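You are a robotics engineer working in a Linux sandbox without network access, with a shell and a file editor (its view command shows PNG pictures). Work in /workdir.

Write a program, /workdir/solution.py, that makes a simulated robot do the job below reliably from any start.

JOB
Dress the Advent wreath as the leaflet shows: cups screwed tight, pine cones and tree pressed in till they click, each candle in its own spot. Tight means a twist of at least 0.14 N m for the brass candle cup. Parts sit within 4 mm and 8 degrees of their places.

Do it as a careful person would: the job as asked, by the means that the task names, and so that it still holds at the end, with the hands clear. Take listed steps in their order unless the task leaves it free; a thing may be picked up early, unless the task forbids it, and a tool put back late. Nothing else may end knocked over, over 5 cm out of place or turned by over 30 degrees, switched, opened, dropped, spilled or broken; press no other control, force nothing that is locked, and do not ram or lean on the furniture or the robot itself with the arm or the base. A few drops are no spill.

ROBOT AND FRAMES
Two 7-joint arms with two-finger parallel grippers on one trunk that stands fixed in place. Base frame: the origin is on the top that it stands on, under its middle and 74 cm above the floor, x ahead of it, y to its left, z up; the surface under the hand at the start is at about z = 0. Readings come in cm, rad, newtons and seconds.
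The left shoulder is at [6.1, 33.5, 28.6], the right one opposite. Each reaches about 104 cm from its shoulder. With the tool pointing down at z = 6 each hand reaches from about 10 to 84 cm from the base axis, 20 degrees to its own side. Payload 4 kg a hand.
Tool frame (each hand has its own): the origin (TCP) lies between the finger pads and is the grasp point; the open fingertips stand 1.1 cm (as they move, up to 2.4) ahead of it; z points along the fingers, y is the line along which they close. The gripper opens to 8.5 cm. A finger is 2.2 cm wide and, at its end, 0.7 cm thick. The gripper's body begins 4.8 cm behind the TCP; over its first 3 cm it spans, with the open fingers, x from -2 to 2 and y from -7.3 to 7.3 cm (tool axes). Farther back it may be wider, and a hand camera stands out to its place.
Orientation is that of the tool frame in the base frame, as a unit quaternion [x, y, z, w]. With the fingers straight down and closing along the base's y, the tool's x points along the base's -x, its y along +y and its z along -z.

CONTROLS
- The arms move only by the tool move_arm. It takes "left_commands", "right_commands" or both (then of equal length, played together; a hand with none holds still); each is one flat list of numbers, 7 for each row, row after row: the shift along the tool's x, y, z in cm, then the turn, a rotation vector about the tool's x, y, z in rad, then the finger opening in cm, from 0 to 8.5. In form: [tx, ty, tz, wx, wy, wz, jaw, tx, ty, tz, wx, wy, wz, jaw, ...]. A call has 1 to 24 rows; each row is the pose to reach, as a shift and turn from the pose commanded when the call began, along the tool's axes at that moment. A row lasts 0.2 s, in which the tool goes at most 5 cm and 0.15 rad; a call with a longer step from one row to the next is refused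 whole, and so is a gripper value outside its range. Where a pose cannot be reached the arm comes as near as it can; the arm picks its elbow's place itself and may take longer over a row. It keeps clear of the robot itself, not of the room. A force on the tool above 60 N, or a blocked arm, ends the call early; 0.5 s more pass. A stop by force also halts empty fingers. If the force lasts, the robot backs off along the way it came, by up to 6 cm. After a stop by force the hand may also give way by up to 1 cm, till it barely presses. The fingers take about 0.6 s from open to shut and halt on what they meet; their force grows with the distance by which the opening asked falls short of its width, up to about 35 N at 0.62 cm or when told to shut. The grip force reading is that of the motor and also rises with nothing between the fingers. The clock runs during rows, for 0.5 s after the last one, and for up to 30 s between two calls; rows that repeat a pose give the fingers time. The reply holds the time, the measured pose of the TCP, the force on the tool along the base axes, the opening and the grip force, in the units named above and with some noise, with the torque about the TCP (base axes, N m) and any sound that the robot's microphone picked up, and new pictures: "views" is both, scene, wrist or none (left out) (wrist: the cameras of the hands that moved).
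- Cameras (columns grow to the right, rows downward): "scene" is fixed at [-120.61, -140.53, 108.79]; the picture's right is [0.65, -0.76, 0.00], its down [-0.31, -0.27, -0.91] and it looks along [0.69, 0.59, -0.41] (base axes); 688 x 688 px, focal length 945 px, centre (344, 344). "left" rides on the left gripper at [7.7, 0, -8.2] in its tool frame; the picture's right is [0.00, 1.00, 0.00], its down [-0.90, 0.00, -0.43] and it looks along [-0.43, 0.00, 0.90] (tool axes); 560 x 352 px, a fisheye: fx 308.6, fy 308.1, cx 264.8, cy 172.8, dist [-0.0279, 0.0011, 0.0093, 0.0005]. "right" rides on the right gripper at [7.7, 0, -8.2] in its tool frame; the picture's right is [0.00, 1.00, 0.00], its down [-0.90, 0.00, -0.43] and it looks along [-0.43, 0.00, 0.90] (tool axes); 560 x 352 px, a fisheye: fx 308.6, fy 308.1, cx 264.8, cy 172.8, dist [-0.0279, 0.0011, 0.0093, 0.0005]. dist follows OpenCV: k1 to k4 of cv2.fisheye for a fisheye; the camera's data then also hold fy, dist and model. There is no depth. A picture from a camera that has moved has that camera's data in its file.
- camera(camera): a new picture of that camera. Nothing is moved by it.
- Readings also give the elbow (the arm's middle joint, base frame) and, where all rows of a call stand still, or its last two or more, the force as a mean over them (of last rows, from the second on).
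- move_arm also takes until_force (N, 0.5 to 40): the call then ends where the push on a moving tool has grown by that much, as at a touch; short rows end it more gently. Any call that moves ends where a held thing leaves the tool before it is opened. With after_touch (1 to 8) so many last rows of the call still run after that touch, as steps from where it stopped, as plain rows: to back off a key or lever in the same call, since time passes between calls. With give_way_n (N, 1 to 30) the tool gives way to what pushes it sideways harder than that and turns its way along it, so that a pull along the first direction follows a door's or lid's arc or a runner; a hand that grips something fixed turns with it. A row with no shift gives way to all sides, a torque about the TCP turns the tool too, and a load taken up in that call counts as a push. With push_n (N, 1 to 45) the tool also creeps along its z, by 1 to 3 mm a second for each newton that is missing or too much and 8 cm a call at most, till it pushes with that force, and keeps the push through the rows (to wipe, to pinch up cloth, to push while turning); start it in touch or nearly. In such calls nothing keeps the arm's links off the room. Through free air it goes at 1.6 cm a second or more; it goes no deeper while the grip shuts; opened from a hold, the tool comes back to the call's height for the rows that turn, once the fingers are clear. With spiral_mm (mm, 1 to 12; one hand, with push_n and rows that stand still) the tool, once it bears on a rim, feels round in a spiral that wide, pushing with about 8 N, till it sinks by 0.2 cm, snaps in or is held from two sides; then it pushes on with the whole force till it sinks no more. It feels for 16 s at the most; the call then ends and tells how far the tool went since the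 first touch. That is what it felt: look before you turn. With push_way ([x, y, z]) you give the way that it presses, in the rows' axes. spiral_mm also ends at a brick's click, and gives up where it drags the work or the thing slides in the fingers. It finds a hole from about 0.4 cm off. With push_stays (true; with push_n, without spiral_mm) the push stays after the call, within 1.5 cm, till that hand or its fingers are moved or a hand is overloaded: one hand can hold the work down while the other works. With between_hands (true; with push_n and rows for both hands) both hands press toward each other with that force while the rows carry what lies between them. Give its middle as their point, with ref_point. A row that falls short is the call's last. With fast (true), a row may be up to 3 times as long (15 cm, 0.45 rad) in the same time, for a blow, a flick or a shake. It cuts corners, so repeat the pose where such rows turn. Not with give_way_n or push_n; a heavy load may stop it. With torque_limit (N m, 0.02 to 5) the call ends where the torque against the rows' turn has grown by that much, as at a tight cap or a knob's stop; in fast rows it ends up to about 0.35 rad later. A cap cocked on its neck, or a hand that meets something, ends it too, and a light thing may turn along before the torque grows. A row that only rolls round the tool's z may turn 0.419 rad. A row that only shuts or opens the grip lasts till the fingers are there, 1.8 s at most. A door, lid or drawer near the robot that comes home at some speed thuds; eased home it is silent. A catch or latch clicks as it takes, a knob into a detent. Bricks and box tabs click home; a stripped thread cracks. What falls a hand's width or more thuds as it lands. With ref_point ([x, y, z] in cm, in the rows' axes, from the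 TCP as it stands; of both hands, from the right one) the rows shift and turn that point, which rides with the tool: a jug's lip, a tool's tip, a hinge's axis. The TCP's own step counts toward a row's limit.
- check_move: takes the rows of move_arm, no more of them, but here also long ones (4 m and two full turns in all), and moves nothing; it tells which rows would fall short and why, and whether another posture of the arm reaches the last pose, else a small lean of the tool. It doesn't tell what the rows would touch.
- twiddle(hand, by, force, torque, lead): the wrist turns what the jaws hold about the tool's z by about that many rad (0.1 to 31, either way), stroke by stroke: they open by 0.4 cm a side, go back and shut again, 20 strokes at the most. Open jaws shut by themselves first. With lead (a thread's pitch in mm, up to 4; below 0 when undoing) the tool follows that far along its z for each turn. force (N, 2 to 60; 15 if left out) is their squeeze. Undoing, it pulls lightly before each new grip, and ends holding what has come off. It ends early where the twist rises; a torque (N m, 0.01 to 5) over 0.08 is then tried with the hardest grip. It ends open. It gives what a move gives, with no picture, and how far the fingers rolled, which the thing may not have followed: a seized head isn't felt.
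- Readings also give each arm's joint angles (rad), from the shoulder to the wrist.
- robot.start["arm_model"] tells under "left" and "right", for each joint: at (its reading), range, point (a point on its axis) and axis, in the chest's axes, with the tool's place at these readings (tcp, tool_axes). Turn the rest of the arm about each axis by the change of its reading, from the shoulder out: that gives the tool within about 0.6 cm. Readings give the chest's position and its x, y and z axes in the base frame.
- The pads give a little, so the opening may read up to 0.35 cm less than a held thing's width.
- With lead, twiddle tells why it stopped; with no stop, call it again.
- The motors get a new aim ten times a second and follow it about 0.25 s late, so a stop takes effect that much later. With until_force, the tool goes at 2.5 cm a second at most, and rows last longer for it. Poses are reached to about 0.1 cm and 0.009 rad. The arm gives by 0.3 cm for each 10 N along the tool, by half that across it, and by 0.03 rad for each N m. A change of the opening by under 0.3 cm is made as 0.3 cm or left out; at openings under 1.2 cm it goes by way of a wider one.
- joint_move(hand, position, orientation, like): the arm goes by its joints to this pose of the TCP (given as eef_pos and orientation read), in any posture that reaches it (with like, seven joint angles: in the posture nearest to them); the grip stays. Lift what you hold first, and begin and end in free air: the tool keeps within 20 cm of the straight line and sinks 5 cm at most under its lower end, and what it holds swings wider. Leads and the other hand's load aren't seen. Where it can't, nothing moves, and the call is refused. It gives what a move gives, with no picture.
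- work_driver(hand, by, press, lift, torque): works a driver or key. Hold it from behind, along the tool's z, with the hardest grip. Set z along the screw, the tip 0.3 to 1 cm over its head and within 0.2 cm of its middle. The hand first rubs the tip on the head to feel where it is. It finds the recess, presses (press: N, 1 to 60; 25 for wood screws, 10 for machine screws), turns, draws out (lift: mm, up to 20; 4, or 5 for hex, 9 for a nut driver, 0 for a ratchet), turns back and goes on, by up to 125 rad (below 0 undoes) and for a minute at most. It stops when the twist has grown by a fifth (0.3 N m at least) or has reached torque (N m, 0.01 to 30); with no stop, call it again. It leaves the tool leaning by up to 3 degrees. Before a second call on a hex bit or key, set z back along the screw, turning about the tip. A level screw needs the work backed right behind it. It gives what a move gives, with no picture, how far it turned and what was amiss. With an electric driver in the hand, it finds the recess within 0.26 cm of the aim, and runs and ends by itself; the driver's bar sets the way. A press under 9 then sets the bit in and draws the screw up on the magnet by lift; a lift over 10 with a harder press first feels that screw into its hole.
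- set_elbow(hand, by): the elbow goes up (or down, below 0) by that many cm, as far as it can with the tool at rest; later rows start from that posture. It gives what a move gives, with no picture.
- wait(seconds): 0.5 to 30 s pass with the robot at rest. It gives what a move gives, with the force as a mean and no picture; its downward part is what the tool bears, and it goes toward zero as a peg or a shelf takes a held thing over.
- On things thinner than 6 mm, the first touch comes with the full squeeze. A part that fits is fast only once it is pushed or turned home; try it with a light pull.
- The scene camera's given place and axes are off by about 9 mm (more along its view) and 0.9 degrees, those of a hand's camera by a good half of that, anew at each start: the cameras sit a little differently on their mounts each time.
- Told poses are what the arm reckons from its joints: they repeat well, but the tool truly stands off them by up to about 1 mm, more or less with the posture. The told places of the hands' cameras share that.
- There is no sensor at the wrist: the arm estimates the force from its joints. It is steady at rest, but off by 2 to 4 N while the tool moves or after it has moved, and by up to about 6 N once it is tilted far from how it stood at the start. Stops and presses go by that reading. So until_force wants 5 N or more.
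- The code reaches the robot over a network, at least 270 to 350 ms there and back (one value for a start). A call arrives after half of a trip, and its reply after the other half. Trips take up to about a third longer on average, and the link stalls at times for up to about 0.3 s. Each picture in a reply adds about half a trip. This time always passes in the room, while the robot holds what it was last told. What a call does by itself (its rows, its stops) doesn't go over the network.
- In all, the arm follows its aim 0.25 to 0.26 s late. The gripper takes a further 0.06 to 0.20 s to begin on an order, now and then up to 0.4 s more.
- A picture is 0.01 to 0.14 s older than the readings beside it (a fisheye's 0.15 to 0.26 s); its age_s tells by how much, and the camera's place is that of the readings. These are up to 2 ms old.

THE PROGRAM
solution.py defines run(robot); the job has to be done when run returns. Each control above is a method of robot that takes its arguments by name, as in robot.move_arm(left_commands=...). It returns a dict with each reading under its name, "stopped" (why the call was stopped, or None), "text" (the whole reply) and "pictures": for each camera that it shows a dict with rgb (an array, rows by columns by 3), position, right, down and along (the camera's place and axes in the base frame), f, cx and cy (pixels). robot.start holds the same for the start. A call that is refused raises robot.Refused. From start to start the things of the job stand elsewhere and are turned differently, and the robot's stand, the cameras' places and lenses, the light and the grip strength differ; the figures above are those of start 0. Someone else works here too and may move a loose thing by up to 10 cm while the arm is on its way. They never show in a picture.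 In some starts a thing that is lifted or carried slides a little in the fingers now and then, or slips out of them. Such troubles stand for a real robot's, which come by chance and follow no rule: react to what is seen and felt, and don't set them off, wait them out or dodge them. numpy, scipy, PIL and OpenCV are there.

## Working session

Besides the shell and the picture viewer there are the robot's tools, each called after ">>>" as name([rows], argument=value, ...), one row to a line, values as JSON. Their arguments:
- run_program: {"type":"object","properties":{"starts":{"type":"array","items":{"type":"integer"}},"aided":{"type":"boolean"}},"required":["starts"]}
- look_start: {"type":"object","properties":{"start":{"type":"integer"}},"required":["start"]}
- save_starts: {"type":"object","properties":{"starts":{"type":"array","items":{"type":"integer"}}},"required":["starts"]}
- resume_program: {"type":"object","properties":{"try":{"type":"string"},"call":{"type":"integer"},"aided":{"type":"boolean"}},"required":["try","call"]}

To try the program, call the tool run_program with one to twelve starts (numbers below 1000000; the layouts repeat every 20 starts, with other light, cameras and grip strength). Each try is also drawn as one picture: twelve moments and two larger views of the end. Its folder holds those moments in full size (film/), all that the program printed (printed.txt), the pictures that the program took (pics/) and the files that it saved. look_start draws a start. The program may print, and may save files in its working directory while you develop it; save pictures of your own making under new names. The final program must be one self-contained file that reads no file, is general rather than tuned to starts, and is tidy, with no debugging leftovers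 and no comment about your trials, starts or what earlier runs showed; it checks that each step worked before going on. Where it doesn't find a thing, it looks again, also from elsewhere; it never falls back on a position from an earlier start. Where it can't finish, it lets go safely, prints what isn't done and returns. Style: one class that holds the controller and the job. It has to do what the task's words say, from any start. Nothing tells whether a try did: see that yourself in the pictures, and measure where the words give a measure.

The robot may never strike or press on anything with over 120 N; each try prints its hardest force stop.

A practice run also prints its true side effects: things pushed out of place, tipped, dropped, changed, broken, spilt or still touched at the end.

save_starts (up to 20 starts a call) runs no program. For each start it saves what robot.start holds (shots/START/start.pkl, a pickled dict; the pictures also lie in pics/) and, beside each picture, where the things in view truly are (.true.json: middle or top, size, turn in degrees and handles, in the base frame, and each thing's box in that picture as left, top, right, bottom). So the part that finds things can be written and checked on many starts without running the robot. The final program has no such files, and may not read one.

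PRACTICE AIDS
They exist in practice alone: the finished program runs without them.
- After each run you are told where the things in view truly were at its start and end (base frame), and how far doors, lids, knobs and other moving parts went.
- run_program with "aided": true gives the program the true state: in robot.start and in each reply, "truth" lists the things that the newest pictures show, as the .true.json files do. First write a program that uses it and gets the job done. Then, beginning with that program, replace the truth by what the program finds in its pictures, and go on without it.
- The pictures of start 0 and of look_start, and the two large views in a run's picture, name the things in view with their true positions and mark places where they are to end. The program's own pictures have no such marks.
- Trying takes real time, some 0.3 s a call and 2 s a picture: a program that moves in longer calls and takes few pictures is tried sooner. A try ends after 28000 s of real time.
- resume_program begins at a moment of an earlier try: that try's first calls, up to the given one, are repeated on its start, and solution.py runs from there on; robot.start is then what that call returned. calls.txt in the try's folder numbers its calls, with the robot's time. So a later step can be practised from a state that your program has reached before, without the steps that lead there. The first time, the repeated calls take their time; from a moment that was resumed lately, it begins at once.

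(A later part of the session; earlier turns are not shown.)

```bash
cd /workdir && sed -n 1250,1500p dev/core.py; cat dev/hooks.py; cat dev/ed.py
```

```text
            action(part, *grasp)
            if action == self.pick:
                return grasp[0].hand
        raise RuntimeError(f"the {kind} could not be brought into a pose to work from")

    def sight_seat(self, hand, angle):
        """Bring the held part over its seat and look at both; gives the seat's mouth and the yaw to come from."""
        part = self.held[hand]
        goals = self.upright_at(self.spot(angle, HOME[part.kind]))
        seating = self.best_seating(hand, part.in_hand, self.gap(hand), goals, self.obstacles())
        yaw = (seating[1] if seating else part.grasp.goal)[1]
        over = self.holding_pose(part.in_hand, self.spot(angle, MOUTH[part.kind] + 6), yaw)
        for pose in (over, *(np.r_[self.spot(angle, max(z, over[2] + 2)), yaw, 0] for z in (18, 25))):
            self.travel(hand, pose)
            view = self.look(hand)
            self.check_held(view)
            if self.track_wreath([view], .5):
                return self.spot(angle, MOUTH[part.kind]), yaw
        raise RuntimeError("the wreath is no longer in its place")

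    def feel_in(self, hand, mouth, yaw, spiral):
        """Lower the held part into a mouth, feeling round if it bears on the rim; tells whether it is in."""
        part = self.held[hand]
        entered, home = (mouth[2] - MOUTH[part.kind] + heights[part.kind] for heights in (ENTERED, HOME))

        def over(height):
            return self.holding_pose(part.in_hand, mouth + height * UP, yaw)

        if not self.arrived(hand, over(5), 3.0):
            self.travel(hand, over(6))
        self.move(hand, over(1.3), step=1.5)
        self.check_grip(hand)
        self.check_held(self.look(hand))
        self.move(hand, over(.6))
        self.settle(hand, over(.6))
        self.heard = ""
        self.move(hand, above(self.pose(hand), home - mouth[2] - 1.1), step=.15, until_force=6)
        self.check_grip(hand)
        self.log("touch", self.follow_held(hand), mouth, self.now[hand + "_wrist_force"], self.heard)
        if self.follow_held(hand)[2] > entered - .15:
            self.press(hand, 10, 2, spiral_mm=spiral)
            self.check_grip(hand)
        return "snap" in self.heard or home - .4 < self.follow_held(hand)[2] < entered

    def insert(self, hand, find_mouth):
        for spiral in (4, 6, 8):
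            if self.feel_in(hand, *find_mouth(), spiral):
                return
            self.shift(hand, 3 * UP, step=1.0)
            self.check_grip(hand)
        raise RuntimeError(f"the {self.held[hand].kind} did not find its seat")

    # ---------------------------------------------------------------- the steps

    def screw_tight(self, hand):
        """Turn the cup down its thread till the twist tells that it is tight."""
        part = self.held[hand]
        if abs(self.pose(hand)[4]) > .03 or part.grasp.width > 3.2:
            self.release(hand)
            part.axis = UP
            grasp = self.plan_grasp(part, self.obstacles(but=part), self.upright_at(part.foot), [hand])
            if not grasp or abs(grasp.offset[4]) > .03:
                raise RuntimeError("there is no room to turn the cup")
            self.close_on(part, grasp)
        self.held[hand] = None
        rolled, tight = 0, False
        for _ in range(4):
            stopped = self.call("twiddle", hand, hand=hand, by=25, lead=1.0, torque=TIGHT)
            rolled += self.now["fingers rolled"]
            tight = "rose to the torque" in (stopped or "")
            self.log("twiddle", rolled, stopped, self.measured(hand)[0], self.heard)
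            if tight:
                break
        if tight and rolled < 12:
            tight = False
            self.call("twiddle", hand, hand=hand, by=-abs(rolled) - 3, lead=-1.0, torque=2 * TIGHT)
            self.stay(hand, jaw=self.gap(hand) + .7)
        self.jaw[hand] = self.gap(hand)
        self.shift(hand, 6 * UP, step=2.0)
        if not tight:
            raise RuntimeError("the cup did not run down its thread")

    def click_in(self, hand, angle):
        """Push the part home in the grip, and if it does not click, with shut fingers on its top."""
        part = self.held[hand]
        if "snap" not in self.heard:
            self.press(hand, 17, 6)
        self.release(hand)
        if "snap" in self.heard:
            return
        top = self.spot(angle, HOME[part.kind] + OUTLINE[part.kind][-1][0])
        if self.touch_top(hand, top, self.obstacles(but=part)):
            for force in (20, 30, 44):
                if "snap" in self.heard or self.press(hand, force, 6) or not self.arrived(hand, top + fingertip(0) * UP, 1.5):
                    break
        self.shift(hand, 4 * UP, step=2.0)
        if "snap" not in self.heard:
            raise RuntimeError(f"the {part.kind} did not click")

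    def push_down(self, hand):
        """Push the candle to the bottom of its cup."""
        part = self.held[hand]
        for force in (8, 15):
            self.press(hand, force, 6)
            if self.follow_held(hand)[2] < HOME[part.kind] + .4:
                self.release(hand)
                return
        self.shift(hand, 3 * UP, step=1.0)
        raise RuntimeError(f"the {part.kind} candle did not go down in its cup")

    def install(self, kind, angle):
        hand = self.fetch(kind, angle)
        part = self.held[hand]
        self.insert(hand, lambda: self.sight_seat(hand, angle))
        if kind == "cup":
            self.screw_tight(hand)
        elif kind in CANDLES:
            self.push_down(hand)
        else:
            self.click_in(hand, angle)
        part.step, part.sunk = (kind, angle), MOUTH[kind] - HOME[kind]
        self.set_wreath(self.wreath)
        view = self.look(hand)
        self.track_wreath([view], .4)
        if kind in CANDLES and not self.stands_home(part, [view]):
            part.step = None
            raise RuntimeError(f"the {kind} candle is not to be seen in its cup")

    def stands_home(self, part, views):
        seen = new_part(part.kind, part.foot, UP, part.sunk)
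        score, twist = self.fit([seen], views, TWISTS[:5] * np.c_[[.1, .1, .3, .05, .05]], part.foot, .4)
        self.log("home", part.kind, score, twist)
        return score > .12 and abs(twist[2]) < .7 and seen.axis[2] > .99

    def to_do(self):
        return [step for step in STEPS if all(part.step != step for part in self.parts)]

    def let_go(self):
        """Put what a hand holds back where it was taken from, and lift the hands clear."""
        for hand in HANDS:
            if self.held[hand]:
                try:
                    self.set_down(hand, self.held[hand].origin)
                except (RuntimeError, self.robot.Refused):
                    if self.held[hand]:
                        self.move(hand, above(self.pose(hand), -self.pose(hand)[2]), step=.4, until_force=6)
                        self.release(hand)
            self.rise_to(hand, 22)

    def run(self):
        for hand in HANDS:
            self.rise_to(hand, 33)
            self.swing(hand, self.posture(hand, self.mirrored(hand, SURVEY[0])))
        for count in range(9):
            try:
                self.survey(count)
                for step in self.to_do():
                    self.log("STEP", step)
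                    self.install(*step)
                break
            except (RuntimeError, ValueError, self.robot.Refused) as trouble:
                print("Looking again:", trouble)
                self.log("TROUBLE", trouble)
                self.let_go()
        for hand in HANDS:
            try:
                self.park(hand)
            except (RuntimeError, self.robot.Refused):
                self.rise_to(hand, 30)
        if self.to_do():
            print("Not done:", ", ".join(kind for kind, _ in self.to_do()))
        else:
            print("The wreath is dressed.")


def run(robot):
    WreathJob(robot).run()


# ======================= development only =======================
import pickle, traceback, time
np.set_printoptions(precision=2, suppress=True, linewidth=200)
KIND = {'brass candle cup': 'cup', 'pine cone': 'cone', 'white wooden tree': 'tree', **{c + ' advent candle': c for c in CANDLES}}


LOG = open('log.txt', 'w', buffering=1)
def note(*w):
    line = ' '.join(str(x) for x in w); LOG.write(line + '\n')
    if any(k in line for k in ('LOST', 'MOVED', 'Traceback', 'WRONG')): print(line[:1500] if 'Traceback' in line else line[:150])


class Spy:
    def __init__(s, robot):
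        s.r = robot; s.start = robot.start; s.Refused = robot.Refused; s.truth = robot.start.get('truth'); s.n = 0
    def __getattr__(s, name):
        f = getattr(s.r, name)
        def g(**k):
            r = f(**k); s.n += 1
            if r.get('truth') and name == 'camera': s.truth = r['truth']
            if r.get('stopped') and 'as much as was asked' not in r['stopped']: note('   STOP', s.n, name, r['stopped'])
            for hd, sg in (('left', 1), ('right', -1)):
                if hd + '_elbow' in r and sg * r[hd + '_elbow'][1] > 48.5: note('   ELBOW', s.n, name, hd, r[hd + '_elbow'], r[hd + '_joint angles'])
            if r.get('heard'): note('   HEARD', s.n, r['heard'])
            return r
        return g


class Dev(WreathJob):
    def __init__(self, robot):
        self.views = []
        super().__init__(Spy(robot))
    def log(self, *w):
        note(f"[{self.robot.n} {self.now['clock']:.0f}]", *[(round(x, 2) if isinstance(x, float) else x) for x in w])
    def locate(self, hand, part, within):
        self.log('F', within, self.now[hand + '_wrist_force'], self.now[hand + '_torque'])
        return super().locate(hand, part, within)
    def press(self, hand, force, rows, **options):
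        r = super().press(hand, force, rows, **options)
        self.log("press", force, options, self.measured(hand)[0], self.now[hand + "_wrist_force"], self.heard)
        return r
    def swing(self, hand, q):
        d = np.abs(self.posture(hand, self.pose(hand)) - self.now[hand + "_joint angles"]).max()
        r = super().swing(hand, q); e = np.abs(q - self.now[hand + "_joint angles"]).max()
        if e > .3: self.log('DRIFT before', d, 'after', e, hand, q)
        return r
    def look(self, hand):
        import sys, copy
        v = super().look(hand)
        f = sys._getframe(1)
        d = dict(v.__dict__); d['rgb'] = cv2.imencode('.jpg', v.rgb, [cv2.IMWRITE_JPEG_QUALITY, 98, cv2.IMWRITE_JPEG_SAMPLING_FACTOR, cv2.IMWRITE_JPEG_SAMPLING_FACTOR_444])[1]
        d.update(truth=self.robot.truth, tag=f'{f.f_code.co_name}:{f.f_lineno}', call=self.robot.n, mount=self.mount[hand].copy(),
                 wreath=copy.copy(self.wreath), held={h: p and (p.kind, p.in_hand) for h, p in self.held.items()},
                 parts=copy.deepcopy([p.__dict__ for p in self.parts]))
        v.index = len(self.views); self.views.append(d)
        p = self.held[hand]
        if p is not None and self.robot.truth:
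            place, axes = self.measured(hand); mid = place + axes @ (p.in_hand[0] + p.in_hand[1] * OUTLINE[p.kind][-1][0] / 2)
            T = [t for t in self.robot.truth if KIND.get(t['name']) == p.kind]
            if T:
                t = min(T, key=lambda t: np.linalg.norm(np.array(t['centre']) - mid)); e = axes.T @ (np.array(t['centre']) - mid)
                self.log('   view', v.index, d['tag'], 'true-in-hand err', e, 'tilt', t['tilt'], 'vs', round(np.degrees(np.arccos(np.clip((axes @ p.in_hand[1])[2], -1, 1)))), 'gap', v.gap, 'BIG' if np.linalg.norm(e) > .25 else '')
        return v
    def run(self):
        try:
            super().run()
        except Exception:
            note(traceback.format_exc())
        finally:
            pickle.dump(dict(views=self.views, mount=self.mount), open('log.pkl', 'wb'))
            print('END', self.robot.n)


def run(robot):
    Dev(robot).run()
P='/workdir/dev/core.py'
s=open(P).read()
def rep(a,b):
    global s
    assert s.count(a)==1,(s.count(a),a)
    s=s.replace(a,b)
def block(a,b,new):
    global s
    assert s.count(a)==1,(s.count(a),a)
    i=s.index(a); j=s.index(b,i); s=s[:i]+new+s[j:]
def save(): open(P,'w').write(s); compile(s,P,'exec')
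```

```bash
cd /workdir && ls runs | tail -30; cat /tmp/f1.py; cat /tmp/a2.py; cat dev/drops.py; cat dev/lg.py; cat dev/off.py
```

```text
015_start53
015_start54
015_start55
015_start56
015_start57
015_start58
015_start59
019_start57
020_start52
021_start57
022_start44
022_start46
022_start50
022_start54
022_start56
022_start57
022_start58
022_start59
023_start44
023_start54
023_start56
023_start57
023_start58
024_start54
025_start42
025_start44
025_start46
025_start50
025_start53
025_start57
import re,glob,sys,numpy as np
np.set_printoptions(precision=2,suppress=True,linewidth=200)
R=[]
for f in sorted(sum((glob.glob(f'/workdir/runs/{a}*/log.txt') for a in sys.argv[1:]),[])):
    F={}
    for l in open(f):
        m=re.match(r'\[(\d+) \d+\] F (\S+) (\[.*?\]) (\[.*?\])',l)
        if m: F[m[2]]=eval(m[3])
        m=re.match(r'\[(\d+) \d+\] LIFT (\w+) (\w+) (\S+) (\[.*?\]) (\[.*?\])',l)
        if m:
            R.append((F['0.5'][2],F['0.25'][2],eval(m[5])[2],float(m[4])))
            if float(m[4]) and (R[-1][2]<-2 or R[-1][2]-R[-1][0]<-2.2): print(f[14:25],m[1],m[2],m[3],R[-1])
R=np.array(R); print(len(R))
for n,x in (('above',R[:,0]),('at',R[:,1]),('lift',R[:,2]),('lift-above',R[:,2]-R[:,0]),('lift-at',R[:,2]-R[:,1])): print(n,np.percentile(x,[0,2,10,50,90,98,100]))
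import sys; sys.path.insert(0,'/workdir/dev')
from off import *
for run in sys.argv[1:]:
  L=pickle.load(open(run+'/log.pkl','rb')); last={}
  for w in L['views']:
    for t in w['truth'] or []:
        if 'board' in t['name'] or 'leaflet' in t['name'] or 'fir' in t['name']:
            c=np.array(t['centre']); p=last.get(t['name'])
            if p is not None and np.linalg.norm(c-p[0])>1.5: print(run[-11:],t['name'],p[0],p[2],'->',c,t['yaw'],'calls',p[1],w['call'])
            last[t['name']]=(c,w['call'],t['yaw'])


class Drops(Dev):
    KINDS = ('cup', 'tree', 'cone', 'candle')
    def run(self):
        self.rng = np.random.default_rng(int(self.robot.start['pictures']['scene']['rgb'].sum()) % 100000)
        groups = dict(cup=STEPS[:4], tree=STEPS[4:5], cone=STEPS[5:9], candle=STEPS[9:])
        self.marked = [groups[k][self.rng.integers(len(groups[k]))] for k in self.KINDS]
        self.marked = [groups['cone'][i] for i in self.rng.permutation(4)[:2]] + self.marked[3:]
        self.step = None; skipped = []; fails = {}
        try:
            for hand in HANDS:
                self.rise_to(hand, 33); self.swing(hand, self.posture(hand, self.mirrored(hand, SURVEY[0])))
            for count in range(9):
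                try:
                    self.survey(count)
                    for self.step in self.to_do():
                        if self.step[1] in [a for k, a in skipped if k == 'cup'] and self.step[0] in CANDLES or self.step in skipped: continue
                        self.log('STEP', self.step); self.install(*self.step)
                    break
                except (RuntimeError, self.robot.Refused) as trouble:
                    self.log('TROUBLE', trouble); print(self.robot.n, self.step, trouble)
                    fails[self.step] = fails.get(self.step, 0) + 1
                    if fails[self.step] > 2: skipped.append(self.step)
                    self.let_go()
            for hand in HANDS: self.park(hand)
            print('left', self.to_do())
        except Exception:
            note(traceback.format_exc())
        finally:
            pickle.dump(dict(views=self.views, mount=self.mount), open('log.pkl', 'wb'))
    def travel(self, hand, pose):
        import sys
        if self.held[hand] and self.step in self.marked and sys._getframe(1).f_code.co_name == 'sight_seat':
            self.marked.remove(self.step); start = self.pose(hand); f = self.rng.uniform(.15, 1)
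            mid = np.r_[start[:2] + f * (pose[:2] - start[:2]), pose[2], start[3:]]
            mid[3] = self.bearing(hand, mid)
            if not self.reaches(hand, mid): mid = pose
            super().travel(hand, mid)
            self.log('DROP', self.step, f, self.follow_held(hand))
            self.stay(hand, jaw=self.gap(hand) + 1); self.forget(hand); self.stay(hand, 8)
            raise RuntimeError('dropped on purpose')
        super().travel(hand, pose)


def run(robot):
    Drops(robot).run()
import sys,re,glob
run,a,b=sys.argv[1],int(sys.argv[2]),int(sys.argv[3]); drop=sys.argv[4] if len(sys.argv)>4 else r' F 0|LIFT|sockets|locate|\] wreath|travel|swing|find_wreath|leaflet|board|any_way_up|\[0\. 0\. 1\.\] [0-9.]+ True|parts\s*$'
n=0
for l in open(glob.glob(f'/workdir/runs/{run}')[0]+'/log.txt'):
    l=l.rstrip(); m=re.match(r'\[(\d+) ',l)
    if m: n=int(m.group(1))
    if a<=n<=b and not re.search(drop,l):
        l=l.replace('np.float64','').replace('array','').replace("'",'').replace('true-in-hand ','').replace('the commanded pose is now the measured one','')
        l=re.sub(r'cost: \S+ hand: |spare: |height: |width: |offset: ','',l); l=re.sub(r'(\.\d\d)\d+',r'\1',l); l=re.sub(r'^\[(\d+) \d+\]',r'\1',l); print(re.sub(r' +',' ',l)[:250])
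import sys,pickle,types,importlib,glob,time
sys.path.insert(0,'/workdir/dev')
import numpy as np,cv2
import core as S
from core import *
from types import SimpleNamespace as NS
np.set_printoptions(precision=2,suppress=True,linewidth=200)
KIND = {'brass candle cup': 'cup', 'pine cone': 'cone', 'white wooden tree': 'tree', **{c + ' advent candle': c for c in S.CANDLES}}
def load(run,verbose=False):
    run=glob.glob(f'/workdir/runs/{run}*')[0] if not run.startswith('/') else run
    L=pickle.load(open(run+'/log.pkl','rb'))
    st=int(run.split('start')[-1].split('_')[0])
    J=S.WreathJob(NS(start=pickle.load(open(f'/workdir/shots/{st%20}/start.pkl','rb')),Refused=Exception))
    if verbose: J.log=lambda *w: print('   ',*[(round(x,2) if isinstance(x,float) else x) for x in w])
    J.mount=L['mount']; V=[]
    for i,d in enumerate(L['views']):
        v=NS(**d); v.rgb=cv2.imdecode(d['rgb'],1); v.index=i
        if 'shares' not in d: v.rgb=cv2.GaussianBlur(v.rgb,(0,0),.7)
        v.shares=None; V.append(v)
    J.table={h:table_tint([v for v in V[:16] if v.hand==h][:6 if V[1].hand=='left' else 2]) for h in HANDS}
    return J,V
def state(J,v):
    J.wreath=v.wreath; J.parts=[NS(**p) for p in v.parts]
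def mont(ims,out='/workdir/pics/m.png',cols=3,f=1.0,flip=False,labels=None):
    ims=[cv2.resize(np.ascontiguousarray(i[::-1,::-1] if flip else i),None,fx=f,fy=f,interpolation=cv2.INTER_CUBIC if f>=1 else cv2.INTER_AREA) for i in ims]
    for i,l in zip(ims,labels or []): cv2.putText(i,str(l),(3,14),0,.45,(255,255,0),1)
    while len(ims)%cols: ims.append(ims[0]*0)
    cv2.imwrite(out,np.vstack([np.hstack(ims[i:i+cols]) for i in range(0,len(ims),cols)])[...,::-1])
RUNS=sorted(glob.glob('/workdir/runs/008_*')+glob.glob('/workdir/runs/009_*')+glob.glob('/workdir/runs/010_*'))
G=sorted(glob.glob('/workdir/runs/011_*'))
def things(views):
    T={}
    for v in views:
        for t in v.truth or []:
            k=[q for q in T if q[0]==t['name'] and np.linalg.norm(np.subtract(q[1],t['centre']))<1]
            T[k[0] if k else (t['name'],tuple(t['centre']))]=t
    return list(T.values())
def true_wreath(v):
    t=[t for t in v.truth if t['name']=='fir wreath']
    if not t: return None
    t=t[0]; bow=np.radians(t['yaw']-90)
    return np.r_[np.array(t['centre'][:2])-.5*S.heading(bow)[:2],bow]
def crop(J,v,parts,size=280,zoom=2.6):
    im=cv2.resize(v.rgb,None,fx=4,fy=4,interpolation=cv2.INTER_CUBIC); px=np.vstack([J.contour(v,p)[0] for p in parts])
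    for q in px: cv2.circle(im,tuple(np.round(4*q+1.5).astype(int)),2,(0,255,255),-1)
    c=np.clip((px.min(0)+px.max(0))/2,0,(559,351)); s=min(int(np.ptp(px,axis=0).max()*zoom),900)
    return cv2.resize(cv2.getRectSubPix(im,(2*s,2*s),tuple(4*c)),(size,size),interpolation=cv2.INTER_AREA)
def lean(p): return np.degrees(np.arccos(np.clip(p.axis[2],-1,1)))
def at_call(run,n):
    """job in the state of the last view taken up to call n"""
    J,V=load(run); v=[v for v in V if v.call<=n][-1]
    H=[w for w in V if w.tag.startswith('survey') and w.call<=n][-12:]
    for h in HANDS: J.table[h]=table_tint([w for w in H if w.hand==h])
    J.wreath=v.wreath; J.find_surroundings(H); state(J,v)
    return J,V,v
```

```bash
cd /workdir && ls runs/023_start54; grep -n "STEP\|plan\|gripped\|TROUBLE" runs/023_start54/log.txt | cut -c1-260 | sed -n 18,45p; grep -h LIFT runs/025_*/log.txt | grep -v " 0 \[" | cut -c1-140 | head -70
```

```text
calls.txt
film.png
log.pkl
log.txt
printed.txt
solution.py
257:[277 896] plan cone [ 35.28 -12.56   0.4 ] [0. 0. 1.] {'cost': 0.0, 'hand': 'right', 'height': 3.1, 'width': 2.86, 'risk': 0.0, 'offset': [-0.0, 0.0, 4.54, 1.57, 0.0], 'spare': 1.8, 'merit': 1.83, 'goal': (array([27.75,  4.07,  1.  ]), np.float64(1.5707963
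273:[295 933] gripped 3.16 at [ 35.35 -12.65   4.94   1.57   0.  ]
286:[309 954] STEP ('cone', 180)
299:[324 989] plan cone [ 36.39 -20.05   0.4 ] [0. 0. 1.] {'cost': 0.0, 'hand': 'right', 'height': 3.1, 'width': 2.86, 'risk': 0.0, 'offset': [-0.0, 0.0, 4.54, 1.57, 0.0], 'spare': 1.8, 'merit': 1.74, 'goal': (array([34.83, 11.41,  1.  ]), np.float64(2.3561944
304:[331 1006] gripped 3.16 at [ 36.38 -20.05   4.94   1.57   0.  ]
317:[348 1034] STEP ('cone', 0)
329:[363 1068] plan cone [ 37.44 -27.47   0.4 ] [0. 0. 1.] {'cost': 0.0, 'hand': 'right', 'height': 3.1, 'width': 2.86, 'risk': 0.0, 'offset': [0.0, 0.0, 4.54, 0.52, 0.0], 'spare': 1.8, 'merit': 1.9, 'goal': (array([20.54, 11.04,  1.  ]), np.float64(1.04719755
335:[374 1092] gripped 3.16 at [ 37.44 -27.47   4.94   0.52   0.  ]
348:[391 1118] STEP ('cone', 270)
366:[407 1152] plan cone [ 29.02 -28.68   0.4 ] [0. 0. 1.] {'cost': 0.34, 'hand': 'right', 'height': 3.1, 'width': 2.86, 'risk': 0.0, 'offset': [0.16, 0.09, 4.53, 0.52, 0.13], 'spare': 1.8, 'merit': 1.25, 'goal': (array([27.62, 18.58,  1.  ]), np.float64(1.570
373:[418 1176] gripped 3.12 at [ 29.23 -28.59   4.93   0.52   0.13]
380:[422 1184] TROUBLE a part slipped out of the right hand
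432:[468 1266] STEP ('cone', 270)
448:[484 1318] plan cone [ 45.88 -29.83   1.96] [-0.98  0.04 -0.19] {'cost': 0.0, 'hand': 'right', 'height': 3.1, 'width': 5.5, 'risk': 3.66, 'offset': [-2.76, 0.2, 0.46, 4.93, 0.0], 'spare': 1.8, 'merit': -0.64, 'goal': None}
455:[496 1370] gripped 0.0 at [ 43.09 -29.53   2.43   4.93   0.  ]
456:[497 1371] TROUBLE the fingers did not close on the cone as they should
503:[538 1456] STEP ('cone', 270)
517:[554 1510] plan cone [ 41.75 -34.72   0.09] [0.66 0.57 0.5 ] {'cost': 0.86, 'hand': 'right', 'height': 3.1, 'width': 2.86, 'risk': 0.16, 'offset': [2.58, 2.23, 2.79, 0.71, 0.52], 'spare': 1.8, 'merit': -0.44, 'goal': (array([27.5 , 19.06,  1.8 ]), np.float
524:[565 1535] gripped 3.16 at [ 44.13 -32.7    2.88   0.71   0.52]
541:[582 1571] STEP ('red', 45)
559:[604 1620] plan red [43.56 32.12  0.  ] [0. 0. 1.] {'cost': 0.0, 'hand': 'left', 'height': 4.9, 'width': 2.2, 'risk': 0.07, 'offset': [-0.0, 0.0, 5.99, 1.05, 0.0], 'spare': 1.8, 'merit': 2.5, 'goal': (array([22.56,  6.62,  5.  ]), np.float64(5.235987755982
564:[614 1641] gripped 2.2 at [43.58 32.05  5.99  1.05  0.  ]
578:[631 1670] STEP ('pink', 315)
579:[631 1670] plan pink [26.61 33.13  0.2 ] [0. 0. 1.] {'cost': 0.5, 'hand': 'left', 'height': 6.4, 'width': 2.2, 'risk': 0.03, 'offset': [0.27, 0.07, 7.45, 0.26, 0.26], 'spare': 1.8, 'merit': 2.04, 'goal': (array([22.48, 16.91,  5.  ]), np.float64(5.49778714
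586:[643 1692] gripped 2.16 at [26.81 33.1   7.65  0.26  0.26]
599:[658 1716] STEP ('green', 225)
600:[658 1716] plan green [18.36 40.33  0.2 ] [0. 0. 1.] {'cost': 0.67, 'hand': 'left', 'height': 7.9, 'width': 2.2, 'risk': 0.1, 'offset': [0.29, 0.3, 8.9, 0.79, 0.39], 'spare': 1.8, 'merit': 1.68, 'goal': (array([32.62, 16.9 ,  5.  ]), np.float64(5.759586531
608:[671 1740] gripped 2.2 at [18.48 40.39  9.1   0.79  0.39]
[264 839] LIFT tree left 1.4 [0.7, 0.3, -2.6] [-0.14, 0.05, -0.03]
[295 897] LIFT cone right 1.4 [-2.1, -0.2, -1.2] [0.03, -0.25, -0.14]
[400 1129] LIFT cone right 1.4 [0.1, 0.1, -0.8] [-0.1, 0.14, -0.02]
[425 1171] LIFT cone right 1.4 [-0.9, 0.4, -2.0] [-0.23, -0.21, 0.0]
[454 1218] LIFT cone right 1.4 [-0.5, 0.5, -1.4] [-0.23, -0.09, -0.17]
[789 2015] LIFT red left 1.6 [1.8, -1.3, -3.5] [0.06, 0.08, 0.06]
[817 2063] LIFT pink left 1.6 [3.8, -2.3, -2.8] [0.21, 0.42, -0.1]
[846 2112] LIFT green left 1.6 [1.7, -0.3, -3.0] [-0.11, 0.1, 0.0]
[873 2158] LIFT cream left 1.6 [2.5, -2.0, -3.4] [0.14, 0.3, -0.08]
[352 1057] LIFT cone right 1.4 [-1.4, -0.3, -0.4] [0.12, -0.23, -0.09]
[813 2110] LIFT cone right 1.4 [0.8, -0.1, -2.1] [0.0, 0.01, -0.04]
[885 2284] LIFT cone right 1.4 [3.4, 1.0, -1.6] [0.09, -0.01, -0.05]
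[1093 2728] LIFT cone right 1.4 [0.3, 0.7, -0.9] [-0.09, 0.12, 0.12]
[1120 2771] LIFT cone right 1.4 [-0.7, 1.2, -1.1] [-0.07, -0.15, -0.09]
[1153 2830] LIFT red left 1.6 [1.8, 1.5, -1.3] [-0.25, 0.46, -0.24]
[1177 2871] LIFT pink left 1.6 [0.6, 2.8, -1.5] [-0.51, 0.15, -0.21]
[1204 2917] LIFT green left 1.6 [1.2, 1.5, -1.7] [-0.43, 0.45, -0.16]
[1228 2959] LIFT cream left 1.6 [1.1, 0.4, -0.1] [-0.06, 0.37, 0.01]
[254 834] LIFT tree left 1.4 [-0.3, 0.1, -1.4] [-0.08, -0.05, 0.03]
[294 907] LIFT cone right 1.4 [1.5, 1.1, -2.6] [-0.02, 0.13, 0.01]
[319 947] LIFT cone right 1.4 [1.0, -0.6, -2.8] [0.17, 0.12, 0.01]
[456 1236] LIFT cone right 1.4 [1.2, -1.1, -0.9] [0.31, 0.19, 0.05]
[483 1282] LIFT cone right 1.4 [1.5, 0.6, -3.0] [-0.13, 0.15, -0.02]
[514 1335] LIFT cone right 1.4 [-0.4, 1.1, -2.7] [-0.04, -0.14, 0.06]
[732 1830] LIFT red left 1.6 [0.2, 0.4, -1.5] [-0.06, -0.03, -0.21]
[1261 3104] LIFT pink left 1.6 [2.9, -0.1, -1.0] [-0.04, 0.52, -0.04]
[1289 3153] LIFT green left 1.6 [1.5, 0.0, -0.4] [-0.03, 0.19, -0.17]
[1317 3200] LIFT cream left 1.6 [1.7, -0.4, -1.3] [0.0, 0.08, -0.08]
[251 801] LIFT tree left 1.4 [-0.7, 1.0, -2.1] [-0.11, 0.06, 0.01]
[285 861] LIFT cone right 1.4 [2.0, -3.1, 0.9] [0.32, 0.3, -0.11]
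[312 908] LIFT cone right 1.4 [1.4, -1.7, 0.5] [0.23, 0.2, 0.09]
[415 1114] LIFT cone right 1.4 [2.2, -0.6, -0.5] [0.03, 0.36, -0.03]
[442 1158] LIFT cone right 1.4 [1.3, -0.3, 0.2] [-0.05, 0.28, -0.01]
[686 1724] LIFT cone right 1.4 [1.7, -1.6, -1.0] [0.15, 0.18, -0.05]
[717 1778] LIFT red left 1.6 [-2.2, -0.7, 0.3] [0.21, -0.29, 0.15]
[862 2104] LIFT pink left 1.6 [-1.5, -0.2, -0.4] [0.12, -0.02, 0.06]
[888 2156] LIFT green left 1.6 [-0.6, -0.9, 0.4] [0.15, -0.02, -0.04]
[929 2242] LIFT cream left 1.6 [0.9, -1.0, 0.1] [0.25, 0.18, 0.14]
[272 884] LIFT tree left 1.4 [-0.1, 0.0, -1.8] [-0.11, 0.16, -0.02]
[320 979] LIFT cone right 1.4 [0.9, -0.6, 0.5] [0.01, 0.29, 0.28]
[522 1428] LIFT cone right 1.4 [2.4, -0.9, -0.8] [0.27, 0.43, -0.05]
[678 1794] LIFT cone right 1.4 [0.3, -1.1, 0.5] [0.36, 0.22, 0.11]
[716 1872] LIFT cone right 1.4 [-0.9, -0.1, -1.1] [0.05, 0.06, 0.08]
[743 1916] LIFT cone right 1.4 [-1.3, -1.0, -0.3] [0.27, 0.0, 0.23]
[775 1973] LIFT red left 1.6 [0.2, -0.9, 0.2] [0.01, 0.06, -0.03]
[856 2132] LIFT pink left 1.6 [1.0, 0.6, -0.6] [-0.24, 0.1, -0.1]
[882 2177] LIFT green left 1.6 [1.1, -1.4, 0.7] [0.04, 0.12, -0.09]
[910 2228] LIFT cream left 1.6 [1.1, -0.3, -0.6] [-0.1, 0.1, -0.01]
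[326 964] LIFT tree left 1.4 [0.4, 1.7, -0.1] [-0.17, -0.18, -0.1]
[358 1021] LIFT cone right 1.4 [-0.9, 2.3, -2.9] [-0.06, -0.05, -0.05]
[386 1064] LIFT cone right 1.4 [0.4, 1.8, -1.8] [-0.32, 0.03, -0.15]
```

```bash
cd /workdir && cat runs/024_start54/printed.txt | cut -c1-200 | head -40; tail -32 runs/024_start54/solution.py; sed -n 410,424p runs/023_start54/calls.txt | cut -c1-200; python3 /tmp/f1.py 025 | tail -6
```

```text
gripped [29.27, -28.68, 4.84] [1.5, -2.7, 0.0] [-0.06, 0.09, 0.14] 3.12 [('pine c', [29.1, -28.8, 3.3], 4), ('second', [29.6, -22.0, 1.3], 0), ('pine c', [29.1, -28.8, 3.3], 4), ('second', [29.6, -22.
None None
up [29.27, -28.63, 7.34] [-0.3, 0.2, -5.6] [-0.26, -0.19, 0.13] 3.12 [('pine c', [29.1, -28.7, 5.8], 5), ('second', [29.5, -22.1, 2.9], 6), ('pine c', [29.2, -28.8, 5.8], 5), ('second', [29.5, -22.1, 
None None
up [29.28, -28.62, 10.42] [-0.1, -0.8, -6.1] [-0.27, -0.05, 0.07] 3.12 [('pine c', [29.2, -28.7, 8.8], 9), ('second', [29.4, -22.4, 5.1], 12), ('pine c', [29.2, -28.7, 8.8], 9), ('second', [29.4, -22.
None None
up [29.28, -28.66, 16.78] [-1.0, -0.9, -6.5] [-0.02, -0.08, 0.13] 3.12 [('pine c', [29.2, -28.7, 15.2], 19), ('second', [29.2, -23.3, 9.7], 28), ('pine c', [29.2, -28.7, 15.2], 19), ('second', [29.2, 
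import numpy as np, cv2
from scipy.spatial.transform import Rotation as R
def run(robot):
    now=robot.start
    def show(tag):
        r=robot.wait(seconds=.5); c=robot.camera(camera='scene'); c2=robot.camera(camera='right')
        print(tag,r['right_eef_pos'],r['right_wrist_force'],r['right_torque'],r['right_finger_gap'],[(t['name'][:6],t['centre'],t['tilt']) for t in (c.get('truth') or [])+(c2.get('truth') or []) if 'second' in t['name'] or t['name']=='pine cone' and t['centre'][1]<-10])
    show('gripped')
    A=R.from_quat(now['right_orientation']).as_matrix()
    for dz,n in ((2.5,3),(3,1),(6.4,2)):
        rows=[[*(A.T@np.array([0,0,dz*(k+1)/n])),0,0,0,0] for k in range(n)]
        r=robot.move_arm(right_commands=np.ravel(rows).tolist()); print(r['stopped'],r.get('heard'))
        show('up')
410 1165.2 s joint_move
411 1167.0 s move_arm
412 1167.3 s camera
413 1171.0 s move_arm
414 1171.4 s camera
415 1172.7 s move_arm
416 1173.8 s move_arm
417 1174.9 s move_arm
418 1176.5 s move_arm
419 1178.1 s move_arm
420 1179.8 s move_arm
421 1182.0 s joint_move
422 1183.9 s joint_move
423 1185.0 s move_arm
424 1186.5 s move_arm
109
above [-2.7  -2.24 -1.04  0.6   2.1   2.6   3.4 ]
at [-3.9  -2.   -0.92  0.9   2.42  3.59  5.7 ]
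lift [-3.8  -3.48 -2.82 -1.    0.5   1.17  2.  ]
lift-above [-5.8  -4.89 -3.42 -1.4   0.02  0.58  0.7 ]
lift-at [-6.8  -5.28 -4.   -1.7  -0.08  0.4   1.8 ]
```

```bash
cd /workdir && cat > solution.py <<'E'
import numpy as np, cv2
from scipy.spatial.transform import Rotation as R
def run(robot):
    now=robot.start
    A=R.from_quat(now['right_orientation']).as_matrix()
    def mv(dz,jaw,n=1):
        rows=[[*(A.T@np.array([0,0,dz*(k+1)/n])),0,0,0,jaw] for k in range(n)]
        r=robot.move_arm(right_commands=np.ravel(rows).tolist())
        return r['right_wrist_force'][2]
    def pic(name):
        c=robot.camera(camera='right'); cv2.imwrite(name+'.png',c['pictures']['right']['rgb'][...,::-1])
        print(name,[(t['name'][:6],t['centre'],t['tilt']) for t in (c.get('truth') or []) if 'second' in t['name'] or t['name']=='pine cone' and t['centre'][1]<-10])
    pic('a0')
    print('held up',[mv(.5,0) for _ in range(7)]); pic('a1')
    print('held down',[mv(-.5,0) for _ in range(7)]); pic('a2')
    mv(0,4.6)
    for _ in range(3):
        print('empty up',[mv(.5,4.6) for _ in range(7)])
        print('empty down',[mv(-.5,4.6) for _ in range(7)])
    mv(0,0)
    print('held up',[mv(.5,0) for _ in range(7)]); pic('a3')
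E
```

```text
(no output)
```

>>> resume_program(try="023_start54", call=418, aided=true)

```text
start 54: the program ran to its end; ended at 1254 s after 69 calls; force stops 0; side effects: wreath cone3 is still touched; picture: runs/026_start54/film.png
truly, at the start (base frame, cm): fir wreath middle [27.3, 11.2, 2.6], turned -90.0 degrees; cream advent candle middle [18.6, 32.8, 6.2], turned -88.0 degrees; green advent candle middle [18.3, 40.2, 5.5], turned -88.0 degrees; pink advent candle middle [26.6, 33.0, 4.7], turned -88.0 degrees; red advent candle middle [43.6, 32.1, 3.8], turned -69.0 degrees; brass candle cup middle [19.1, -15.0, 3.5], turned -82.0 degrees; brass candle cup middle [20.1, -22.4, 3.5], turned -82.0 degrees; brass candle cup middle [27.0, -13.9, 3.5], turned -82.0 degrees; brass candle cup middle [28.1, -21.3, 3.5], turned -82.0 degrees; pine cone middle [35.4, -12.7, 3.2], turned -82.0 degrees; pine cone middle [36.5, -20.1, 3.2], turned -82.0 degrees; pine cone middle [37.5, -27.5, 3.2], turned -82.0 degrees; pine cone middle [29.1, -28.7, 3.2], turned -82.0 degrees; white wooden tree middle [35.0, 37.4, 5.9], turned -88.0 degrees; wreath leaflet middle [56.5, 37.5, 13.3], turned -90.0 degrees; second wreath parts board middle [29.7, -22.1, 1.3], turned -82.0 degrees
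truly, at the end (base frame, cm): fir wreath middle [27.3, 11.3, 2.6], turned -90.0 degrees; cream advent candle middle [18.6, 32.8, 6.2], turned -88.0 degrees; green advent candle middle [18.3, 40.2, 5.5], turned -88.0 degrees; pink advent candle middle [26.6, 33.0, 4.7], turned -88.0 degrees; red advent candle middle [43.6, 32.1, 3.8], turned -69.0 degrees; brass candle cup middle [32.9, 6.2, 5.3], turned -36.0 degrees; brass candle cup middle [32.8, 16.4, 5.3], turned -67.0 degrees; brass candle cup middle [22.7, 6.1, 5.3], turned -80.0 degrees; brass candle cup middle [22.6, 16.3, 5.3], turned -50.0 degrees; pine cone middle [27.8, 4.1, 3.8], turned -80.0 degrees; pine cone middle [35.0, 11.3, 3.8], turned -108.0 degrees; pine cone middle [20.6, 11.2, 3.8], turned -51.0 degrees; pine cone middle [29.1, -28.8, 6.8], turned -77.0 degrees; white wooden tree middle [27.8, 11.3, 6.5], turned -129.0 degrees; second wreath parts board middle [29.6, -22.0, 1.3], turned -82.0 degrees; first wreath parts board middle [27.8, 41.6, 0.9], turned -88.0 degrees
a0 [('pine c', [29.1, -28.8, 3.3], 4), ('second', [29.6, -22.0, 1.3], 0)]
held up [0.2, -0.7, -0.3, -0.8, 0.5, -0.2, -0.1]
a1 [('pine c', [29.2, -28.8, 6.8], 4), ('second', [29.5, -22.0, 1.3], 0)]
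held down [0.1, 0.2, -0.1, 0.1, -0.7, 0.3, 5.8]
a2 [('pine c', [29.1, -28.7, 3.5], 4), ('second', [29.5, -22.0, 1.3], 0)]
empty up [-1.0, -1.0, -1.7, -0.7, -0.4, -1.1, -0.6]
empty down [0.2, 0.9, -0.1, 0.8, 0.9, -0.2, -0.3]
empty up [-0.7, -0.1, 0.0, -0.8, -1.0, -1.7, -0.9]
empty down [0.1, 0.4, -0.2, 0.0, -0.6, -0.6, -0.1]
empty up [-0.4, -1.5, -1.4, -1.2, -1.2, -0.8, -1.1]
empty down [0.3, 1.5, 0.7, 0.1, 0.3, -1.3, -0.5]
held up [-0.4, -0.7, -0.2, -0.9, -0.7, -0.5, -0.3]
a3 [('pine c', [29.1, -28.8, 6.8], 3), ('second', [29.6, -22.0, 1.3], 0)]
```

```bash
cd /workdir && cat > solution.py <<'E'
import numpy as np, cv2
from scipy.spatial.transform import Rotation as R
def run(robot):
    now=robot.start
    A=R.from_quat(now['right_orientation']).as_matrix()
    def mv(dz,jaw,n=1):
        rows=[[*(A.T@np.array([0,0,dz*(k+1)/n])),0,0,0,jaw] for k in range(n)]
        r=robot.move_arm(right_commands=np.ravel(rows).tolist())
        return r['right_wrist_force'][2]
    def pic(name):
        c=robot.camera(camera='right')
        print(name,[(t['name'][:6],t['centre'],t['tilt']) for t in (c.get('truth') or []) if 'second' in t['name'] or t['name']=='pine cone' and t['centre'][1]<-10])
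    print('slow up',mv(2.8,0,19), mv(-.4,0)); pic('a1')
E
```

```text
(no output)
```

>>> resume_program(try="023_start54", call=418, aided=true)

```text
start 54: the program ran to its end; ended at 1183 s after 3 calls; force stops 0; side effects: wreath cone3 is still touched; picture: runs/027_start54/film.png
truly, at the start (base frame, cm): fir wreath middle [27.3, 11.2, 2.6], turned -90.0 degrees; cream advent candle middle [18.6, 32.8, 6.2], turned -88.0 degrees; green advent candle middle [18.3, 40.2, 5.5], turned -88.0 degrees; pink advent candle middle [26.6, 33.0, 4.7], turned -88.0 degrees; red advent candle middle [43.6, 32.1, 3.8], turned -69.0 degrees; brass candle cup middle [19.1, -15.0, 3.5], turned -82.0 degrees; brass candle cup middle [20.1, -22.4, 3.5], turned -82.0 degrees; brass candle cup middle [27.0, -13.9, 3.5], turned -82.0 degrees; brass candle cup middle [28.1, -21.3, 3.5], turned -82.0 degrees; pine cone middle [35.4, -12.7, 3.2], turned -82.0 degrees; pine cone middle [36.5, -20.1, 3.2], turned -82.0 degrees; pine cone middle [37.5, -27.5, 3.2], turned -82.0 degrees; pine cone middle [29.1, -28.7, 3.2], turned -82.0 degrees; white wooden tree middle [35.0, 37.4, 5.9], turned -88.0 degrees; wreath leaflet middle [56.5, 37.5, 13.3], turned -90.0 degrees; second wreath parts board middle [29.7, -22.1, 1.3], turned -82.0 degrees
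truly, at the end (base frame, cm): fir wreath middle [27.3, 11.3, 2.6], turned -90.0 degrees; cream advent candle middle [18.6, 32.8, 6.2], turned -88.0 degrees; green advent candle middle [18.3, 40.2, 5.5], turned -88.0 degrees; pink advent candle middle [26.6, 33.0, 4.7], turned -88.0 degrees; red advent candle middle [43.6, 32.1, 3.8], turned -69.0 degrees; brass candle cup middle [32.9, 6.2, 5.3], turned -36.0 degrees; brass candle cup middle [32.8, 16.4, 5.3], turned -67.0 degrees; brass candle cup middle [22.7, 6.1, 5.3], turned -80.0 degrees; brass candle cup middle [22.6, 16.3, 5.3], turned -50.0 degrees; pine cone middle [27.8, 4.1, 3.8], turned -80.0 degrees; pine cone middle [35.0, 11.3, 3.8], turned -108.0 degrees; pine cone middle [20.6, 11.2, 3.8], turned -51.0 degrees; pine cone middle [29.1, -28.7, 5.7], turned -79.0 degrees; white wooden tree middle [27.8, 11.3, 6.5], turned -129.0 degrees; second wreath parts board middle [29.5, -22.2, 2.9], turned -82.0 degrees; first wreath parts board middle [27.8, 41.6, 0.9], turned -88.0 degrees
slow up -6.1 -5.5
a1 [('pine c', [29.1, -28.7, 5.7], 6), ('second', [29.5, -22.2, 2.9], 5)]
```

```bash
cd /workdir && python3 - <<'E'
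s=open('solution.py').read()
s=s.replace("print('slow up',mv(2.8,0,19), mv(-.4,0)); pic('a1')","print('staged up',mv(.5,0),mv(.5,0),mv(.5,0),mv(1.5,0,2), mv(-.4,0)); pic('a1')")
open('solution.py','w').write(s)
E
```

```text
(no output)
```

>>> resume_program(try="023_start54", call=418, aided=true)

```text
start 54: the program ran to its end; ended at 1183 s after 6 calls; force stops 0; side effects: wreath cone3 is still touched; picture: runs/028_start54/film.png
truly, at the start (base frame, cm): fir wreath middle [27.3, 11.2, 2.6], turned -90.0 degrees; cream advent candle middle [18.6, 32.8, 6.2], turned -88.0 degrees; green advent candle middle [18.3, 40.2, 5.5], turned -88.0 degrees; pink advent candle middle [26.6, 33.0, 4.7], turned -88.0 degrees; red advent candle middle [43.6, 32.1, 3.8], turned -69.0 degrees; brass candle cup middle [19.1, -15.0, 3.5], turned -82.0 degrees; brass candle cup middle [20.1, -22.4, 3.5], turned -82.0 degrees; brass candle cup middle [27.0, -13.9, 3.5], turned -82.0 degrees; brass candle cup middle [28.1, -21.3, 3.5], turned -82.0 degrees; pine cone middle [35.4, -12.7, 3.2], turned -82.0 degrees; pine cone middle [36.5, -20.1, 3.2], turned -82.0 degrees; pine cone middle [37.5, -27.5, 3.2], turned -82.0 degrees; pine cone middle [29.1, -28.7, 3.2], turned -82.0 degrees; white wooden tree middle [35.0, 37.4, 5.9], turned -88.0 degrees; wreath leaflet middle [56.5, 37.5, 13.3], turned -90.0 degrees; second wreath parts board middle [29.7, -22.1, 1.3], turned -82.0 degrees
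truly, at the end (base frame, cm): fir wreath middle [27.3, 11.3, 2.6], turned -90.0 degrees; cream advent candle middle [18.6, 32.8, 6.2], turned -88.0 degrees; green advent candle middle [18.3, 40.2, 5.5], turned -88.0 degrees; pink advent candle middle [26.6, 33.0, 4.7], turned -88.0 degrees; red advent candle middle [43.6, 32.1, 3.8], turned -69.0 degrees; brass candle cup middle [32.9, 6.2, 5.3], turned -36.0 degrees; brass candle cup middle [32.8, 16.4, 5.3], turned -67.0 degrees; brass candle cup middle [22.7, 6.1, 5.3], turned -80.0 degrees; brass candle cup middle [22.6, 16.3, 5.3], turned -50.0 degrees; pine cone middle [27.8, 4.1, 3.8], turned -80.0 degrees; pine cone middle [35.0, 11.3, 3.8], turned -108.0 degrees; pine cone middle [20.6, 11.2, 3.8], turned -51.0 degrees; pine cone middle [29.2, -28.7, 5.9], turned -80.0 degrees; white wooden tree middle [27.8, 11.3, 6.5], turned -129.0 degrees; second wreath parts board middle [29.5, -22.0, 1.3], turned -82.0 degrees; first wreath parts board middle [27.8, 41.6, 0.9], turned -88.0 degrees
staged up -0.5 -1.2 -0.5 -0.2 0.2
a1 [('pine c', [29.2, -28.7, 5.9], 4), ('second', [29.5, -22.0, 1.3], 0)]
```

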